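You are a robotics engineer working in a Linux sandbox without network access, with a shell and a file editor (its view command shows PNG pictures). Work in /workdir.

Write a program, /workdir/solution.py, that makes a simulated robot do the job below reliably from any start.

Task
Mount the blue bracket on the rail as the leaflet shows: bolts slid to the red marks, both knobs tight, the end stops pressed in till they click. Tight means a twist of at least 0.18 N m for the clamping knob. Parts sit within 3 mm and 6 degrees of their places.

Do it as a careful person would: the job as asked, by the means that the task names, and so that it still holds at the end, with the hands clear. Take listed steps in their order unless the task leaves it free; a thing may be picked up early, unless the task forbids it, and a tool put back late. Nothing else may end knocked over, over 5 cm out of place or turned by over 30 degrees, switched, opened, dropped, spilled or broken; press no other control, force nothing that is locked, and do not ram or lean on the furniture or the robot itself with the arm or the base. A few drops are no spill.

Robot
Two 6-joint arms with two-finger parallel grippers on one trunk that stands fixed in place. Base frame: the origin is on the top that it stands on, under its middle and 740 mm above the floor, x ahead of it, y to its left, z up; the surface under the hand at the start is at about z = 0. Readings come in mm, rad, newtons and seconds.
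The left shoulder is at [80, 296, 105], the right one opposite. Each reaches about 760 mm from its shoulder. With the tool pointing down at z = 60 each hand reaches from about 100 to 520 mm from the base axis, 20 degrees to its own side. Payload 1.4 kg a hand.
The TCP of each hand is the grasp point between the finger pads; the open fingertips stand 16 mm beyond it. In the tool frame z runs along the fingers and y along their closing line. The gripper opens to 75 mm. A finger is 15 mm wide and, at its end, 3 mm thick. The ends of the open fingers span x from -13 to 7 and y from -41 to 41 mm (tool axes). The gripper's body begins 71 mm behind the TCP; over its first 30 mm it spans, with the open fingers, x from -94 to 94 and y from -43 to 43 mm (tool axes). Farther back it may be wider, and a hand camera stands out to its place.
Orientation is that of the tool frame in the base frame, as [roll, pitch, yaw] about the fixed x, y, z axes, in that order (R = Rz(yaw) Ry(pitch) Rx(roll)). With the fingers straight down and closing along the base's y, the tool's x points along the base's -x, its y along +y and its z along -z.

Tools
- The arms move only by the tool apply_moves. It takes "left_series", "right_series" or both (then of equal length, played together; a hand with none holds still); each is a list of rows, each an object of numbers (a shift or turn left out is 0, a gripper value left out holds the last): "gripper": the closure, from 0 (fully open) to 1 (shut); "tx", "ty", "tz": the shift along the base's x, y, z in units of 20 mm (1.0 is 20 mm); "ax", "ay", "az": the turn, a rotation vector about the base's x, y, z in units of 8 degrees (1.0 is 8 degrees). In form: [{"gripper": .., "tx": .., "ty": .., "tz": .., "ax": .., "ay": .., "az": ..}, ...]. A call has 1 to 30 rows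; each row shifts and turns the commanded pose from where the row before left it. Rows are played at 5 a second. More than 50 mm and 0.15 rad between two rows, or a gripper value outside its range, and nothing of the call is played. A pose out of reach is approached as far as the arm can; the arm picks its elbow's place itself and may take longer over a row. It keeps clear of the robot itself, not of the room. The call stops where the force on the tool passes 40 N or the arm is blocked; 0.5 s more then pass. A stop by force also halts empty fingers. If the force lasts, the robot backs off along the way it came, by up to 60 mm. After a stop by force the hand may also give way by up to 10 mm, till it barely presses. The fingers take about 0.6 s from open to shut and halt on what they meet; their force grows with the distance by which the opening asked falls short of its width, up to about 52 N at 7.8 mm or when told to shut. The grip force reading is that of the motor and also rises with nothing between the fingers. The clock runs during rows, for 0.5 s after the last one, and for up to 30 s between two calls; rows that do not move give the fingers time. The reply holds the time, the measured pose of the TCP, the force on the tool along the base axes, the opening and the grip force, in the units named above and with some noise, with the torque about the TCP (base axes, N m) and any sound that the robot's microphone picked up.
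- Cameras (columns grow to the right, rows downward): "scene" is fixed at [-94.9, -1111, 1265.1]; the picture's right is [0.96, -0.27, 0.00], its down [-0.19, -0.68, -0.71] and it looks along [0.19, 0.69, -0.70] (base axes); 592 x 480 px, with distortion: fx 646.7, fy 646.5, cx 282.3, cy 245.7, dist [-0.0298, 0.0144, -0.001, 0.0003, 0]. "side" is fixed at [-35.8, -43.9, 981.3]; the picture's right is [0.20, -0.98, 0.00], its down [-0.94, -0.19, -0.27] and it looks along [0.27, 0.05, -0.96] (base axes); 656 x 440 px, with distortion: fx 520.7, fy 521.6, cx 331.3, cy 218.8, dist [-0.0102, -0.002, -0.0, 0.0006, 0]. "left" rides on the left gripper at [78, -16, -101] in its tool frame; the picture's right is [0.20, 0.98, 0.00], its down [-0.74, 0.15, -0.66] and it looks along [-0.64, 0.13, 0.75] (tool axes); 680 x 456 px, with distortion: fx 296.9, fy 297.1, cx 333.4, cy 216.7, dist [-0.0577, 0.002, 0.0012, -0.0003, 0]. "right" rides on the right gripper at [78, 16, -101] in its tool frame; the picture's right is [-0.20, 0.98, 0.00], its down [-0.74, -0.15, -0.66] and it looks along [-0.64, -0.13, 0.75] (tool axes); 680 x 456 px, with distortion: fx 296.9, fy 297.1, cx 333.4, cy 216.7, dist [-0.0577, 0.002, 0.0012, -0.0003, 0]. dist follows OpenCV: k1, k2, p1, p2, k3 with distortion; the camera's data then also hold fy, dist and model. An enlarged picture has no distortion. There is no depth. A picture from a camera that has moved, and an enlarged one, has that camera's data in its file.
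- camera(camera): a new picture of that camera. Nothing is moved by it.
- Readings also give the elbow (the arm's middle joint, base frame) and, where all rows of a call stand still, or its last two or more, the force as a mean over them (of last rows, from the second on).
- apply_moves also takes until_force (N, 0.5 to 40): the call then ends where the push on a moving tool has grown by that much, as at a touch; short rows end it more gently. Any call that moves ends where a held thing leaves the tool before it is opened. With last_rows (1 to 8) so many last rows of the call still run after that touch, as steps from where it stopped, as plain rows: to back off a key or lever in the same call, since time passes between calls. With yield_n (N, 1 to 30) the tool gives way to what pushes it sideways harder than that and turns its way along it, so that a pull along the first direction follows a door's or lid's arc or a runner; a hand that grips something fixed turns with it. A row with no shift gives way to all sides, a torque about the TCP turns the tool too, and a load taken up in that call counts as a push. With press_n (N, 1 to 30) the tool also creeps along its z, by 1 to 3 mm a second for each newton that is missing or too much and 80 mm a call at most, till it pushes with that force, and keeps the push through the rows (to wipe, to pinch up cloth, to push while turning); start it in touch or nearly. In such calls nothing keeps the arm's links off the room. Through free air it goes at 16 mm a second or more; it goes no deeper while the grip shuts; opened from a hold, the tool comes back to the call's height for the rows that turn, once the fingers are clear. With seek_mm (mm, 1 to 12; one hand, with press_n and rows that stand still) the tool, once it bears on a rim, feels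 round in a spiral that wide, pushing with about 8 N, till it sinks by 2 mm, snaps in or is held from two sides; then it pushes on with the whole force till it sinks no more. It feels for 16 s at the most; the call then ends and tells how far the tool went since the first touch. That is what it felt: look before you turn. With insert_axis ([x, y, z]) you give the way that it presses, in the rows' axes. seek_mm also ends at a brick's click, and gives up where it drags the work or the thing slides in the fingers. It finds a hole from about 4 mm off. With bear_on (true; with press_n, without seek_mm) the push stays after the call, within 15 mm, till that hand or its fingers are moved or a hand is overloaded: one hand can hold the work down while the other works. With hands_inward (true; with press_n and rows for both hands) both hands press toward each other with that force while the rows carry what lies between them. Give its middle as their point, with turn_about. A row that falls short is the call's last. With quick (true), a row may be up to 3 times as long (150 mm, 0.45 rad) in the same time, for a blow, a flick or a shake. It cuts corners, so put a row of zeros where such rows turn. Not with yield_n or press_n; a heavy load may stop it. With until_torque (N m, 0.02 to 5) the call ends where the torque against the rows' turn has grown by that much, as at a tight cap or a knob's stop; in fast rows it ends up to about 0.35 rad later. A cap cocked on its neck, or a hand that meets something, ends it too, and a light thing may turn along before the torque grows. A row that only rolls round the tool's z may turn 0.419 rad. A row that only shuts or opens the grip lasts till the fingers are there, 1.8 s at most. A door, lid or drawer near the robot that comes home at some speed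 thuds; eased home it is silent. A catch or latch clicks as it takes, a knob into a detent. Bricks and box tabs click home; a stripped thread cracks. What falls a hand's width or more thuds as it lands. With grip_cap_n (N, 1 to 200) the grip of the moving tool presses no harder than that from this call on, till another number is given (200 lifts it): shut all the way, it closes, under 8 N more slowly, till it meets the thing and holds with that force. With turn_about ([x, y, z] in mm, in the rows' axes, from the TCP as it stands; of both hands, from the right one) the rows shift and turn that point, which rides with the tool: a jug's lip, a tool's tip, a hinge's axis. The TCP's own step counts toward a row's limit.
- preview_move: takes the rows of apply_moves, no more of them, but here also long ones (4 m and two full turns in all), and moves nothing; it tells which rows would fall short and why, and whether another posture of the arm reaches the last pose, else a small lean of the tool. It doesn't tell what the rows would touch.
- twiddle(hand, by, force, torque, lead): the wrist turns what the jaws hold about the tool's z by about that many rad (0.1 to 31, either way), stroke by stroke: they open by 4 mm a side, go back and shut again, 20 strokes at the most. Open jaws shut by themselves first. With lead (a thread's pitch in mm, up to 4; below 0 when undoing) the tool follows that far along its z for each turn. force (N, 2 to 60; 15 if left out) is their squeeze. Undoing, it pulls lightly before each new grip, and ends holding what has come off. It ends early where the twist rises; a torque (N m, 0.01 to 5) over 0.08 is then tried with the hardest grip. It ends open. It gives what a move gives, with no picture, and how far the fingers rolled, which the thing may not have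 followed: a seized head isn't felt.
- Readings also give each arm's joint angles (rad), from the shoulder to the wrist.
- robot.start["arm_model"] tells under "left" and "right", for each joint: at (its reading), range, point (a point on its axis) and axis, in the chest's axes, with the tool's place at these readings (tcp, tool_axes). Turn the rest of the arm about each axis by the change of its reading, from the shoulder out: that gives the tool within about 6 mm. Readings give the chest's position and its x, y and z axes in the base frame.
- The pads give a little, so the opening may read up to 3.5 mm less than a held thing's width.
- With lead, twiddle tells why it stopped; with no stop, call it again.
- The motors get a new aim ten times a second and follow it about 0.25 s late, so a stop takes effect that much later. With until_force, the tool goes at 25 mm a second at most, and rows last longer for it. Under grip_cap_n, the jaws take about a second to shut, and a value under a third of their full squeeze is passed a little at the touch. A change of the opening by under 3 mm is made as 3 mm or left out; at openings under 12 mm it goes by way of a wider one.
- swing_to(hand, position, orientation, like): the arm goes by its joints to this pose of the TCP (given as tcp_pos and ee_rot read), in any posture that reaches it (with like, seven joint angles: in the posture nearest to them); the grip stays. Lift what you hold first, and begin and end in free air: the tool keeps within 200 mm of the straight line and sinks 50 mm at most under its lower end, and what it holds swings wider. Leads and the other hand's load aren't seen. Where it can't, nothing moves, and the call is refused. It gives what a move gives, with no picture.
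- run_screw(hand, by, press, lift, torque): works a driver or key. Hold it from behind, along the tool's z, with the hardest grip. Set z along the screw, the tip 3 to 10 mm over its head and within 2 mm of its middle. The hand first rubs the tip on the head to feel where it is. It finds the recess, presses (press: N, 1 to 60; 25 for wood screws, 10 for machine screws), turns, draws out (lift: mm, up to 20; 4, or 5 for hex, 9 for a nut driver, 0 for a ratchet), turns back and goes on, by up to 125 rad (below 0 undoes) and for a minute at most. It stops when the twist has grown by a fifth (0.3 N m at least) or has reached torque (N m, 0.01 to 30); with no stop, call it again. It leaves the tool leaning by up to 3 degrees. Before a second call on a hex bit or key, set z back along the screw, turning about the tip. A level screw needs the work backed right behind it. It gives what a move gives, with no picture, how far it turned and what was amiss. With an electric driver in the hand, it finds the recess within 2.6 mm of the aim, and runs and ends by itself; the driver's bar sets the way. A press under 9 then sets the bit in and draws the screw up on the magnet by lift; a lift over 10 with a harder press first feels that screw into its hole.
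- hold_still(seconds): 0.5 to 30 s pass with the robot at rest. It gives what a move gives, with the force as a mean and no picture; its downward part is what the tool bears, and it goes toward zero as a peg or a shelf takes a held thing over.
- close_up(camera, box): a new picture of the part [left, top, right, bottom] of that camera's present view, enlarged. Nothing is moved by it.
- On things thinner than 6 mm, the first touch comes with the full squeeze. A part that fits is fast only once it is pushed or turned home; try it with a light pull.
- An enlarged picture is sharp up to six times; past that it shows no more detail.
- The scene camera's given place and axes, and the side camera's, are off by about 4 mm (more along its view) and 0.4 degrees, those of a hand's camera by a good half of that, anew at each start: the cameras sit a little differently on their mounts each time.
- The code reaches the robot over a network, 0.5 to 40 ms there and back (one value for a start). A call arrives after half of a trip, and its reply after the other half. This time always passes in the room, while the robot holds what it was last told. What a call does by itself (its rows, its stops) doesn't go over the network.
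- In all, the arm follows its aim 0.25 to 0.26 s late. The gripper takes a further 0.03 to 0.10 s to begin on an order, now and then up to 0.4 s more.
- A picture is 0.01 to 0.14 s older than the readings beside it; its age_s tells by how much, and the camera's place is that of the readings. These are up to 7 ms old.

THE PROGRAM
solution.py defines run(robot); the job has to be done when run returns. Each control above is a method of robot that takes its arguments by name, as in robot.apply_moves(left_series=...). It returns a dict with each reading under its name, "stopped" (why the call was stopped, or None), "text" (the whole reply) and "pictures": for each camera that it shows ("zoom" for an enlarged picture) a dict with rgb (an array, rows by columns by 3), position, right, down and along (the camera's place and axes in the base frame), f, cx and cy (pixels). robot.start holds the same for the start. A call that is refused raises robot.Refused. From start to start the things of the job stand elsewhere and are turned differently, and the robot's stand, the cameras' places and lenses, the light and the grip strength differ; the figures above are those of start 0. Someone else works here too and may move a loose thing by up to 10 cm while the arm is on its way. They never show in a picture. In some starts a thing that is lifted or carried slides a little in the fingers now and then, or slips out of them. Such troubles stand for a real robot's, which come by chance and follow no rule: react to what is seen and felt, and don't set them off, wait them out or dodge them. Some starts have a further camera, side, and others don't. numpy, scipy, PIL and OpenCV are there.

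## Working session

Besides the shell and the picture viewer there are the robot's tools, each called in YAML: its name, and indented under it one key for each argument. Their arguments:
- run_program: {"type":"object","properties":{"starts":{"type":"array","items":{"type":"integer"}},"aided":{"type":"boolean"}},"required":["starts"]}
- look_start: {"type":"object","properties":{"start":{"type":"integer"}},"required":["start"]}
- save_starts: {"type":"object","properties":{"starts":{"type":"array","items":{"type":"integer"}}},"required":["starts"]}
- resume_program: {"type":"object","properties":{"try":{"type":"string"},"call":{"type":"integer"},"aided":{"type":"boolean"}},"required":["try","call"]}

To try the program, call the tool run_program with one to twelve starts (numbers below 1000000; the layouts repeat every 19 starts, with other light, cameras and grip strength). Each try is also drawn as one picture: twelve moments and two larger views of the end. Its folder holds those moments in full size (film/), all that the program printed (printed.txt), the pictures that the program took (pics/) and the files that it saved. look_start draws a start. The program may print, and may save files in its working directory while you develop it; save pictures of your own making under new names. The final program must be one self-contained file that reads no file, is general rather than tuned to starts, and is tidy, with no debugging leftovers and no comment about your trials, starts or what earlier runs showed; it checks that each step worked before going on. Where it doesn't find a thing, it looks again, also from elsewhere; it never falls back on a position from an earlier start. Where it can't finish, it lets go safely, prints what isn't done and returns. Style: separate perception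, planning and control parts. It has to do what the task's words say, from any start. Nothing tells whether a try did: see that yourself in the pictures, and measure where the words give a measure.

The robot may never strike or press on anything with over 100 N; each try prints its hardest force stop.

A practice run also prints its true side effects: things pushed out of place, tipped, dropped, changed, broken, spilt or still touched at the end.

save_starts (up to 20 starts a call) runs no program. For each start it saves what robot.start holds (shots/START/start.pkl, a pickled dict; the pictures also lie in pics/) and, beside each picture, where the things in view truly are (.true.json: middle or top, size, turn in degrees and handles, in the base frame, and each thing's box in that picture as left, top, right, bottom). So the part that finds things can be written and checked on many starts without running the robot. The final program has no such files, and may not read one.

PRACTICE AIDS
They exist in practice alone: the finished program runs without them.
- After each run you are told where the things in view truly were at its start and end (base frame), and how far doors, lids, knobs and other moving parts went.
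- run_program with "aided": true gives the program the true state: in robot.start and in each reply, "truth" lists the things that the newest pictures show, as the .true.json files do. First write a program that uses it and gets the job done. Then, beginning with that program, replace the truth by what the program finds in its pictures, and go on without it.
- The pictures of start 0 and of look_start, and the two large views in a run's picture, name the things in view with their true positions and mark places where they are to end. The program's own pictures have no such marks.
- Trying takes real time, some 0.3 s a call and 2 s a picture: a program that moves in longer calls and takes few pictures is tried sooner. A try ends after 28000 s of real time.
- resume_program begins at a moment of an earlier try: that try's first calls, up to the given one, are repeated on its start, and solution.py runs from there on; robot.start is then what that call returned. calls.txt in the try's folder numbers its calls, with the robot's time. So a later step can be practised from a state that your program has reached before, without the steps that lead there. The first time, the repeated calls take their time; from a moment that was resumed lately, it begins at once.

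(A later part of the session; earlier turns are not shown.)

View /workdir/runs/032_start58/film.png

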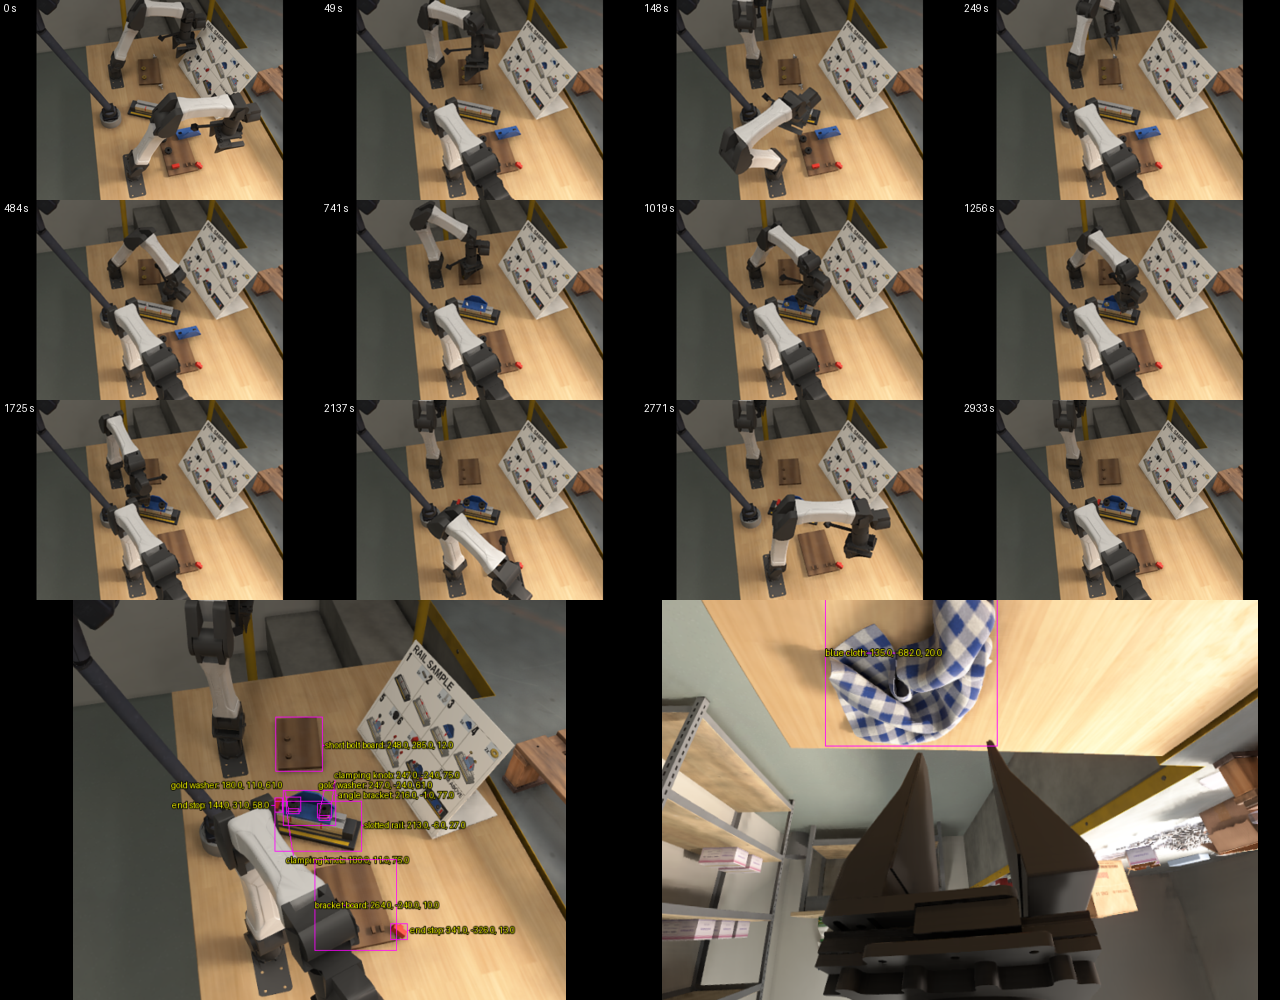

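```bash
cd /workdir
wc -l src/*.py && cat src/g_job.py
```

```text
   218 src/a_geometry.py
   159 src/b_shapes.py
   474 src/c_perception.py
   514 src/d_planning.py
   280 src/e_control.py
   203 src/f_survey.py
   584 src/g_job.py
  2432 total


SEATED_SPREADS = {BOLT: (2, 0.4, 0.2, 0.005, 0.005, 0.05), BRACKET: (2, 1, 0.5, 0.01, 0.01, 0.03),
                  WASHER: (2, 1, 1, 0.02, 0.02, 0.01), KNOB: (2, 0.6, 1, 0.01, 0.01, 0.1),
                  STOP: (2, 0.5, 1, 0.015, 0.015, 0.04)}


class Handler(Surveyor):
    """Takes parts, keeps track of them in the fingers and brings them to poses on the rail."""

    def __init__(self, robot):
        super().__init__(robot)
        self.lost = []     # parts that are no longer where they were
        self.failed = []   # transfers that were begun and not finished

    def fetch(self, part, ends):
        """Take a part in the way that suits its next move and return that plan, unless it needs no move.

        The part is seen anew from over each planned grasp, until the plan stays the same.
        """
        scene, liked, transfer, over = self.scene, [], None, np.eye(4)
        try:
            for k in range(6):
                transfer = plan_transfer(scene, part, ends, [(old, 3) for old in self.failed] + liked)
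                arm, hover = transfer.arm, moved(part.pose @ transfer.grasp, RAISE * Z)
                off = difference(hover, over)
                log("plan", part.kind.name, arm.side, "%.1f" % transfer.cost, "end", transfer.end, "lean %.0f" % (angle_between(hover[:3, 2], -Z) / DEG), hover[:3, 3], transfer.opening, None if transfer.relay is None else transfer.relay[:3, 3])
                if liked and arm is self.active and length(off[:3]) < 10 and length(off[3:]) < 0.25:
                    self.take(transfer, part)
                    return transfer
                self.hover(arm, hover, transfer.opening)
                self.refresh(arm, part)
                if scene.adopt(part):
                    return None
                liked, over = [(transfer, -1.5 * 2.5 ** k)], hover
            raise Trouble(f"the {part.kind.name} isn't seen clearly")
        except Trouble:
            if part in scene.loose:
                scene.loose.remove(part)
                self.lost.append(part)
            raise
        finally:
            self.failed += [transfer] if transfer else []

    def hover(self, arm, tool, opening):
        self.use(arm)
        arm.grip(opening)
        arm.travel(arm.chain.inverse(tool), self.scene.obstacles(arm))

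    def refresh(self, arm, part):
        """Renew a loose part's pose from a close look."""
        kind, others = part.kind, self.scene.standing([part, *self.scene.boards])
        view = arm.look(around(part.centre, 1.2 * kind.shape.radius + 6))
        T, score = recognise(kind, view, others, np.r_[part.centre[:2], part.bottom], 20, part.pose)
        if score < FAIR:
            raise Trouble(f"the {kind.name} isn't where it was")
        part.pose = nearest_alike(kind, T, part.pose)

    def take(self, transfer, part):
        """Come down to a part and lift it; fingertips that belong next to the floor are brought to touch it."""
        arm, grasp = transfer.arm, part.pose @ transfer.grasp
        arm.grip(transfer.opening)
        for tool, tolerance in ((moved(grasp, 24 * Z), 1.5), (grasp, 0.9)):
            arm.slide(tool)
            arm.reach(arm.chain.inverse(tool), tolerance, 4)
        if transfer.low:
            arm.lower(5)
            arm.relax()
        log("at grasp", difference(arm.tool, grasp) * np.repeat([1, 1000], 3))
        self.grasp(arm, part.kind, inverse(transfer.grasp), transfer.width)
        self.scene.loose.remove(part)
        lifted = moved(arm.tool, RAISE * Z)
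        arm.slide(lifted, step=5)
        arm.reach(arm.chain.inverse(lifted), 2, 2)
        self.see_held(arm)

    def grasp(self, arm, kind, in_hand, width):
        arm.grip(0)
        log("width", arm.opening, width)
        if not arm.grips(width):
            raise Trouble(f"the fingers missed the {kind.name}")
        arm.held, arm.width, arm.empty_sag = Thing(kind, in_hand), width, arm.sag

    def see_held(self, arm, others=()):
        """Renew the held part's pose in the fingers, where it may have slid."""
        kind, T, pads = arm.held.kind, arm.tool @ arm.held.pose, arm.tool @ shift(z=10)
        if not arm.grips(arm.width):
            raise Trouble(f"the {kind.name} has slipped")
        view = arm.look(around(transform(T, kind.shape.centre), kind.shape.radius + 8))
        found = in_fingers(kind, T, view, others, pads)
        log("held", "%.2f" % found.score, difference(inverse(arm.tool) @ found.pose, arm.held.pose) * np.repeat([1, 1000], 3))
        if max(found.score, found.support) < 0.28:
            raise Trouble(f"the {kind.name} isn't seen in the fingers")
        arm.held.pose = inverse(arm.tool) @ found.pose

    def release(self, arm):
        arm.sag = arm.empty_sag
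        arm.relax()
        arm.grip(arm.opening + 8)
        arm.held = None

    def set_down(self, arm, tool):
        """Leave the held part on the table, with the tool at about this pose."""
        held, tips = arm.held, transform(tool, both_fingers(arm.opening + 8))
        tool = moved(tool, -min(Thing(held.kind, tool @ held.pose).bottom, tips[:, 2].min()) * Z)
        above = arm.chain.inverse(moved(tool, RAISE * Z))
        arm.travel(above, self.scene.obstacles(arm))
        arm.reach(above, 2, 2)
        arm.slide(arm.chain.forward(arm.sunk(arm.chain.inverse(tool), -6)), step=5)
        arm.lower(9)
        part = Thing(held.kind, arm.tool @ held.pose)
        self.release(arm)
        self.lost.append(part)
        arm.rise()
        self.refresh(arm, part)
        self.scene.loose.append(self.lost.pop())

    def see_rail(self, arm):
        """The rail's pose as this arm sees it now."""
        others = self.scene.on_rail() + arm.load()
        found = sight(RAIL, self.scene.rail, [arm.look()], others, (2, 2, 2, 0.008, 0.008, 0.01), reach=4)
        if found.support < 0.3:
            raise Trouble("the rail isn't where it was")
        return found.pose

    def see_mounted(self, arm, kind, end):
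        """Renew the pose of a part on the rail; returns the rail's pose."""
        scene, rail = self.scene, self.see_rail(arm)
        T = rail @ scene.mounted[kind, end]
        view = arm.look(around(transform(T, kind.shape.centre), kind.shape.radius + 8))
        others = [(RAIL.shape, rail)] + scene.on_rail(rail, [(kind, end)]) + arm.load()
        found = sight(kind, T, [view], others, SEATED_SPREADS[kind], pose(rail[:3, :3], T[:3, 3]), 3)
        if found.score < GOOD or found.support < 0.3:
            turns = (-10, 0, 10) if kind is KNOB else (0,)
            starts = [moved(T, x * rail[:3, 0]) @ turn(Z, a * DEG) for x, a in grid((-5, -2.5, 0, 2.5, 5), turns)]
            slid = best_of(sight(kind, start, [view], others, SEATED_SPREADS[kind], pose(rail[:3, :3], start[:3, 3]), 2)
                           for start in starts)
            found = slid if slid.score > found.score + 0.05 else found
        log("mounted", kind.name, end, "%.2f" % found.score, difference(inverse(rail) @ found.pose, place_of(kind, end)) * np.repeat([1, 1000], 3))
        if found.score < (0.28 if kind is BOLT else FAIR) or found.strain > 30:
            raise Trouble(f"the {kind.name} isn't seen on the rail")
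        scene.mounted[kind, end] = inverse(rail) @ found.pose
        return rail

    def confirm(self, kind, end):
        """See that a part sits on the rail, if need be from other sides; else it counts as lost."""
        scene, arm = self.scene, self.active
        part = Thing(kind, scene.rail @ scene.mounted[kind, end])
        close = length(arm.tool[:3, 3] - part.centre) < 80
        for rank in (None, 0, 15, 30):
            if close if rank is None else self.view_from(arm, part.centre, 170, rank=rank):
                with suppress(Trouble):
                    self.see_mounted(arm, kind, end)
                    return
        del scene.mounted[kind, end]
        self.lost.append(part)
        raise Trouble(f"the {kind.name} doesn't sit on the rail")

    def carry(self, arm, end):
        """Bring the held part over the start of its route, turned in the handiest of its alike ways."""
        held, bodies = arm.held, self.scene.obstacles(arm)
        route = self.scene.rail @ route_of(held.kind, end)
        costs = route_costs(arm, held.kind, route, inverse(held.pose)[None], arm.width, bodies, 1.0)[:, 0]
        if not np.isfinite(costs.min()):
            raise Trouble(f"the {held.kind.name} can't be brought to its place in this grasp")
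        held.pose = held.pose @ inverse(held.kind.alike()[costs.argmin()])
        q = arm.chain.inverse(route[0] @ inverse(held.pose))
        arm.travel(q, bodies)
        arm.reach(q, 2, 2)

    def aim(self, arm, goal, height, tolerance):
        """Hold the part so that lowering it by `height` takes it to a goal in the rail's frame."""
        for k in range(8):
            self.see_held(arm)
            rail = self.see_rail(arm)
            if arm.line_up(rail @ goal @ inverse(arm.held.pose), height, tolerance * (1 + 0.15 * k)):
                return rail
        raise Trouble(f"the {arm.held.kind.name} can't be held steady over its place")

    def meet(self, arm, kind, end, grasp, height, tolerance):
        """Hold the empty hand so that lowering it by `height` takes it to a grasp of a part on the rail."""
        for k in range(8):
            rail = self.see_mounted(arm, kind, end)
            place = pose(p=self.scene.mounted[kind, end][:3, 3])
            if arm.line_up(rail @ place @ grasp, height, tolerance * (1 + 0.15 * k)):
                return rail
        raise Trouble(f"the hand can't be held steady over the {kind.name}")

    def held_on(self, arm, rail):
        """The held part's pose in the rail's frame."""
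        return inverse(rail) @ arm.tool @ arm.held.pose

    def push(self, arm, rail, goal, step):
        """Slide the held part along the rail in steps, each corrected by the readings.

        Where it sticks, it is pushed harder and waggled, and at last left there.
        """
        now = self.held_on(arm, rail)
        way, extra, aside, stuck = np.sign(goal[0, 3] - now[0, 3]), 0.0, 0.0, 0
        for _ in range(30):
            ahead = min(way * (goal[0, 3] - now[0, 3]), step)
            if ahead < 0.4 or stuck > 6:
                break
            waggle = (stuck > 2) * (-1) ** stuck
            aim = moved(goal, (now[0, 3] - goal[0, 3] + way * (ahead + extra), aside + 2 * waggle, -2))
            commands = arm.leading(arm.line(arm.tool, rail @ aim @ inverse(arm.held.pose), 3))
            arm.play(commands + commands[-1:])
            before, now = now, self.held_on(arm, rail)
            went = way * (now[0, 3] - before[0, 3])
            extra, stuck = np.clip(extra + 0.7 * (ahead - went), -1, 12), (stuck + 1) * (went < 0.25 * ahead)
            aside = np.clip(aside - 0.6 * (now[1, 3] - goal[1, 3] - waggle), -4, 4)
            log("  push", now[:3, 3] - goal[:3, 3] * (0, 1, 1), difference(now, goal)[3:] * 1000, "extra %.1f aside %.1f" % (extra, aside), arm.wrench[:3])
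        arm.relax()

    def leave(self, arm, end, rail, height=None):
        """Let go of the held part on the rail."""
        kind, held = arm.held.kind, flattened(self.held_on(arm, rail))
        height = place_of(kind, end)[2, 3] if height is None else height
        self.scene.mounted[kind, end] = moved(held, (0, -held[1, 3], height))
        self.release(arm)
        arm.rise()


TIGHT = 0.32          # N m, well over what is asked for, as the twist is only reckoned
FIRST_TURN = 27 * DEG
MOST_STROKES = 80


class Fitter(Handler):
    """Mounts the parts and makes them fast."""

    def __init__(self, robot):
        super().__init__(robot)
        self.clicked = set()   # the ends whose stops have clicked

    def mount_bolt(self, arm, end):
        """Set the bolt on the end block, head across the rail, and slide it along the slot."""
        landing = shift(end * LANDING, 0, SLOT_FLOOR)
        for _ in range(4):
            rail = self.aim(arm, landing, 5, 1.0)
            arm.lower(7)
            self.push(arm, rail, shift(end * (SLOT_END - 10), 0, SLOT_FLOOR), 3)
            if end * self.held_on(arm, rail)[0, 3] < SLOT_END - 4:
                self.slide_home(arm, end, rail)
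                return
            self.push(arm, rail, landing, 8)
            arm.lower(-6)
        raise Trouble("the bolt doesn't enter the slot")

    def slide_home(self, arm, end, rail):
        """Slide the held part along the rail to its place and leave it there."""
        goal = place_of(arm.held.kind, end)
        try:
            for k in range(5):
                self.push(arm, rail, goal, 10)
                rail = self.see_rail(arm)
                self.see_held(arm, [(RAIL.shape, rail)] + self.scene.on_rail(rail))
                log("short", (goal - self.held_on(arm, rail))[0, 3])
                if abs(goal - self.held_on(arm, rail))[0, 3] < 0.8 + 0.2 * k:
                    break
        finally:
            self.leave(arm, end, rail)

    def adjust(self, kind, end):
        """Take hold of a part that is a little off its place and slide it there."""
        scene = self.scene
        arm, grasp, width = plan_slide(scene, kind, end)
        self.hover(arm, moved(scene.rail @ scene.mounted[kind, end] @ grasp, RAISE * Z), width + SPARE_OPENING)
        rail = self.meet(arm, kind, end, grasp, 16, 1.2)
        arm.lower(16)
        self.grasp(arm, kind, inverse(grasp), width)
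        del scene.mounted[kind, end]
        self.slide_home(arm, end, rail)

    def enter(self, arm, end, tolerance, depth=4.0, angle=0.0):
        """Lower the held part by a depth over the bolt at one end, or over both; returns the rail's pose and the tip.

        A miss may drag the bolt along its slot, so the bolt is seen anew before each attempt.
        """
        for k in range(7):
            with suppress(Trouble):
                if end:
                    self.see_mounted(arm, BOLT, end)
            tip = self.scene.bolt_tip(end)
            aside = (k > 1) * np.array([np.cos(2.5 * k), np.sin(2.5 * k), 0])
            rail = self.aim(arm, pose(p=tip + aside - 2 * Z) @ turn(Z, angle), 6, tolerance)
            arm.lower(12)
            log("entered", self.held_on(arm, rail)[:3, 3] - tip)
            if self.held_on(arm, rail)[2, 3] < tip[2] - depth:
                return rail, tip
            arm.lower(-30, 5)
        raise Trouble(f"the {arm.held.kind.name} doesn't go on")

    def mount_bracket(self, arm, end):
        place = place_of(BRACKET, end)
        rail, _ = self.enter(arm, end, 0.8)
        arm.slide(rail @ moved(place, 3 * Z) @ inverse(arm.held.pose), step=3)
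        rail = self.aim(arm, place, 3, 0.8)
        arm.lower(9)
        log("lowered", self.held_on(arm, rail)[:3, 3])
        self.leave(arm, end, rail)

    def mount_washer(self, arm, end):
        rail, _ = self.enter(arm, end, 0.5)
        self.leave(arm, end, rail)

    def mount_stop(self, arm, end):
        place = place_of(STOP, end)
        for _ in range(4):
            rail, clicks = self.aim(arm, moved(place, (TAB - 2) * Z), 6, 0.6), arm.clicks
            arm.lower(13)
            log("lowered", self.held_on(arm, rail)[:3, 3])
            if arm.clicks > clicks or self.held_on(arm, rail)[2, 3] < RAIL_TOP + 2.5:
                self.leave(arm, end, rail)
                if arm.clicks > clicks:
                    self.clicked.add(end)
                return
            arm.lower(-10)
        raise Trouble("the end stop doesn't enter the slot")

    def mount_knob(self, arm, end):
        """Set the knob on its bolt and turn it until a light pull shows that the thread has taken."""
        scene, grasp = self.scene, inverse(arm.held.pose)
        tip, bodies = scene.bolt_tip(end), scene.obstacles(arm)
        _, (first, last) = plan_stroke(arm, scene.rail @ pose(p=tip - 4 * Z), grasp, bodies)
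        for k in range(6):
            arm.travel(arm.chain.inverse(scene.rail @ pose(p=tip + 28 * Z) @ turn(Z, first) @ grasp), bodies)
            (rail, tip), taken = self.enter(arm, end, 0.6, 1.3, first), True
            try:
                self.start_thread(arm, rail, first, max(last, first - FIRST_TURN * (1 + k)))
                arm.lower(-13)
                log("pulled", self.held_on(arm, rail)[:3, 3])
                taken = self.held_on(arm, rail)[2, 3] < tip[2] + 2
            finally:
                if taken:
                    self.leave(arm, end, rail, tip[2] - 2.5)
            if taken:
                return
            arm.rise()
        raise Trouble("the knob doesn't take on its bolt")

    def start_thread(self, arm, rail, first, last):
        """Turn the held knob with a light push, bit by bit, so that it doesn't stray off the bolt's tip."""
        seat, trim, angles = self.held_on(arm, rail)[:3, 3], -4 * Z, np.r_[first, spaced(first, last, 0.2)]
        for start, angle in zip(angles, angles[1:]):
            path = rail @ pose(p=seat + trim) @ turn(Z, spaced(start, angle, 0.07)) @ inverse(arm.held.pose)
            arm.play(arm.leading(arm.chain.inverse(path)))
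            trim = trim - 0.5 * (self.held_on(arm, rail)[:3, 3] - seat) * (1, 1, 0)
            log("  start", "%.0f" % ((angle - first) / DEG), self.held_on(arm, rail)[:3, 3] - seat, trim)
        arm.relax()

    def tighten(self, end):
        """Run a knob down stroke by stroke; where it gets tight off its mark, ease it and bring it there."""
        scene, mark = self.scene, end * MARK
        arm, (first, last) = plan_turning(scene, end)
        log("turning", arm.side, first / DEG, last / DEG)
        grasp = turn(Z, first) @ TURNING_GRASP
        self.hover(arm, moved(scene.rail @ pose(p=scene.mounted[KNOB, end][:3, 3]) @ grasp, RAISE * Z), TURNING_OPENING)
        self.meet(arm, KNOB, end, grasp, 15, 1.0)
        arm.lower(15)
        screw, allowed = Screwing(angle=first), 1.5
        for _ in range(MOST_STROKES):
            self.stroke(arm, end, screw, *((last, first) if screw.tight else (first, last)))
            if screw.tight:
                self.see_mounted(arm, KNOB, end)
                if abs(scene.mounted[KNOB, end][0, 3] - mark) < allowed:
                    arm.rise()
                    return
                allowed += 0.25
        raise Trouble("the knob doesn't get tight")

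    def stroke(self, arm, end, screw, start, finish):
        """Take the knob at one angle and turn it towards another, keeping it at its mark."""
        scene = self.scene
        arm.swivel(scene.rail @ pose(p=scene.mounted[KNOB, end][:3, 3]), TURNING_GRASP, screw.angle, start)
        rail = self.meet(arm, KNOB, end, turn(Z, start) @ TURNING_GRASP, 0, 1.8)
        knob, in_hand = scene.mounted[KNOB, end], inverse(TURNING_GRASP)
        screw.learn(knob[0, 3])
        in_hand[0, 3] = (inverse(arm.tool) @ rail @ knob)[0, 3]
        self.grasp(arm, KNOB, in_hand, 31)
        seat, trim = place_of(KNOB, end)[2, 3], 0.0
        screw.gentle |= knob[2, 3] < seat + 1
        angle, screw.angle, screw.tight = start, start, False
        try:
            while abs(finish - angle) > 0.02:
                angle += np.clip(finish - angle, -screw.step, screw.step)
                turns = spaced(screw.angle, angle, 0.11)
                aims = end * MARK + screw.bias * (turns - start)
                path = rail @ pose(p=np.outer(aims + trim, X) + knob[2, 3] * Z) @ turn(Z, turns) @ inverse(in_hand)
                limit = {} if screw.gentle else {"until_torque": 0.25}
                stopped = arm.play(arm.leading(arm.chain.inverse(path)), **limit)
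                now = self.held_on(arm, rail)
                screw.angle = angle + wrapped(heading(now[:3, 0]) - angle)
                trim = np.clip(trim - 0.5 * (now[0, 3] - aims[-1]), -2.5, 2.5)
                screw.feel(arm.wrench[5], finish < start, stopped)
                log("  turn", "%.0f" % ((screw.angle - start) / DEG), np.round(now[:3, 3] - (end * MARK, 0, 0), 1).tolist(), "aim %.1f trim %.1f twist %.2f" % (aims[-1] - end * MARK, trim, arm.wrench[5]), arm.opening)
                if stopped or screw.tight:
                    break
        finally:
            turned, felt = screw.angle - start, self.held_on(arm, rail)[0, 3]
            screw.last = turned, felt
            height = max(knob[2, 3] + PITCH * turned / (2 * np.pi), seat)
            facing = turn(Z, heading(knob[:3, 0]) + turned)
            scene.mounted[KNOB, end] = shift(felt - screw.bias * turned, 0, height) @ facing
            arm.relax()
            arm.grip(TURNING_OPENING)
            arm.held = None

    def press_in(self, end, attempt):
        """Press an end stop down with the shut fingertips until it clicks."""
        scene = self.scene
        plans = plan_presses(scene, end)
        if not plans:
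            raise Trouble("no way to press the end stop")
        arm, tool = plans[7 * attempt % len(plans)]
        self.hover(arm, moved(scene.rail @ place_of(STOP, end) @ tool, RAISE * Z), 0)
        self.meet(arm, STOP, end, tool, 6, 1.0)
        clicks = arm.clicks
        try:
            arm.lower(7)
            arm.press()
        finally:
            if arm.clicks > clicks:
                self.clicked.add(end)
        arm.rise()
        if end not in self.clicked:
            raise Trouble("the end stop didn't click")


@dataclass
class Screwing:
    """What is learnt in the strokes that run a knob down."""
    angle: float                # where the hand stands
    bias: float = 0.0           # how far the readings stray along the rail, per rad of a stroke
    last: tuple = (0.0, 0.0)    # the last stroke's turn, and where it left the knob by the readings
    gentle: bool = False
    tight: bool = False
    idle: tuple = (0.1,)        # the twists that were felt while the knob ran freely
    twist: float = 0.0

    @property
    def step(self):
        """How far to turn before the twist is felt again."""
        return 0.6 if not self.gentle else 0.2 if abs(self.twist) < 0.08 else 0.1

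    def learn(self, seen):
        turned, felt = self.last
        if abs(turned) > 0.7:
            self.bias = np.clip(self.bias + 0.4 * ((felt - seen) / turned - self.bias), -2.5, 2.5)

    def feel(self, twist, forward, stopped):
        if not self.gentle and not stopped:
            self.idle += (twist,)
        before, self.twist = self.twist, twist - np.median(self.idle)
        self.tight = forward and self.gentle and self.twist > TIGHT and before > TIGHT / 2
        self.gentle |= stopped


STEPS = ((BOLT, SIDES), (BRACKET, (0,)), (WASHER, SIDES), (KNOB, SIDES), (STOP, SIDES))
MOST_STEPS, MOST_TROUBLES = 120, 25
MISHAPS = (Trouble, ValueError, IndexError, cv2.error)   # a fit or a plan may also fail numerically


class Job(Fitter):
    """Goes through the leaflet's steps in their order, and gets over mishaps."""

    def __init__(self, robot):
        super().__init__(robot)
        self.preparations = [self.wake, self.calibrate_arms, self.find_leaflet, self.find_things]
        self.done, self.attempts, self.troubled = set(), Counter(), False

    def undone(self):
        return [(kind, end) for kind, ends in STEPS for end in ends if (kind, end) not in self.done]

    def work(self):
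        troubles = 0
        for _ in range(MOST_STEPS):
            if not self.undone() or troubles > MOST_TROUBLES:
                return
            try:
                self.step()
            except MISHAPS as trouble:
                print("Trouble:", trouble)
                log("TROUBLE", trouble if isinstance(trouble, Trouble) else __import__("traceback").format_exc())
                troubles, self.setbacks, self.troubled = troubles + 1, self.setbacks + 1, True

    def step(self):
        mark(self)
        if self.troubled:
            self.recover()
        elif self.preparations:
            self.preparations[0]()
            del self.preparations[0]
        else:
            kind = self.undone()[0][0]
            ends = [end for other, end in self.undone() if other is kind]
            begun = [end for end in ends if (kind, end) in self.scene.mounted]
            if begun:
                self.finish(kind, begun[0])
            else:
                self.bring(kind, ends)

    def bring(self, kind, ends):
        """Move a loose part to the rail, or first to where it can be taken better."""
        hand = self.active.tool[:3, 3]
        parts = [part for part in self.scene.loose if part.kind is kind]
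        if not parts:
            self.lost.append(Thing(kind, pose(p=hand)))
            raise Trouble(f"no {kind.name} was found")
        transfer = self.fetch(min(parts, key=lambda part: length(part.centre - hand)), ends)
        if transfer is None:
            return
        if transfer.relay is not None:
            self.set_down(transfer.arm, transfer.relay)
        else:
            mount = {BOLT: self.mount_bolt, BRACKET: self.mount_bracket, WASHER: self.mount_washer,
                     KNOB: self.mount_knob, STOP: self.mount_stop}[kind]
            self.carry(transfer.arm, transfer.end)
            mount(transfer.arm, transfer.end)
        self.failed.clear()
        self.setbacks = 0

    def finish(self, kind, end):
        """Check a part that has been put on the rail, and move it to its place or make it fast."""
        self.confirm(kind, end)
        attempt = self.attempts[kind, end]
        self.attempts[kind, end] += 1
        off = abs((self.scene.mounted[kind, end] - place_of(kind, end))[0, 3])
        loose_stop = kind is STOP and end not in self.clicked
        if (kind in (BOLT, BRACKET) or loose_stop) and off > min(1.4 + 0.4 * attempt, 2.6):
            self.adjust(kind, end)
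        elif loose_stop:
            self.press_in(end, attempt)
        else:
            if kind is KNOB:
                self.tighten(end)
            self.done.add((kind, end))
            log("DONE", kind.name, end)

    def recover(self):
        """Get the hand clear and empty, then look for what may have moved."""
        scene, arm = self.scene, self.active or self.arms[0]
        if arm.held and arm.opening < 1:
            self.lost.append(Thing(arm.held.kind, arm.tool @ arm.held.pose))
            arm.held = None
        if arm.shut and not arm.held:
            arm.grip(arm.opening + 8)
        arm.regain()
        if arm.held:
            self.set_down(arm, plan_set_down(scene, arm))
            arm.regain()
        if not self.preparations:
            self.check_rail()
        while self.lost:
            if self.missing(self.lost[-1].kind):
                self.search(self.lost[-1].kind, self.lost[-1].centre)
            self.lost.pop()
        self.troubled = False

    def stand_clear(self):
        """Set down what is still held and take the hands away from the work."""
        self.lost.clear()
        if self.troubled:
            with suppress(*MISHAPS):
                self.recover()
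        for arm in self.arms:
            with suppress(*MISHAPS):
                if arm.held:
                    below = Thing(arm.held.kind, arm.tool @ arm.held.pose)
                    arm.slide(moved(arm.tool, (self.scene.level(below.centre) - below.bottom) * Z))
                    self.release(arm)
                    arm.rise()
            with suppress(*MISHAPS):
                self.park(arm)


def run(robot):
    job = Job(robot)
    job.work()
    job.stand_clear()
    for kind, end in job.undone():
        print("Not done:", kind.name, {-1: "at the rail's first end", 0: "", 1: "at the rail's second end"}[end])
    if not job.undone():
        print("The bracket is mounted: both knobs are tight and both end stops have clicked.")
```

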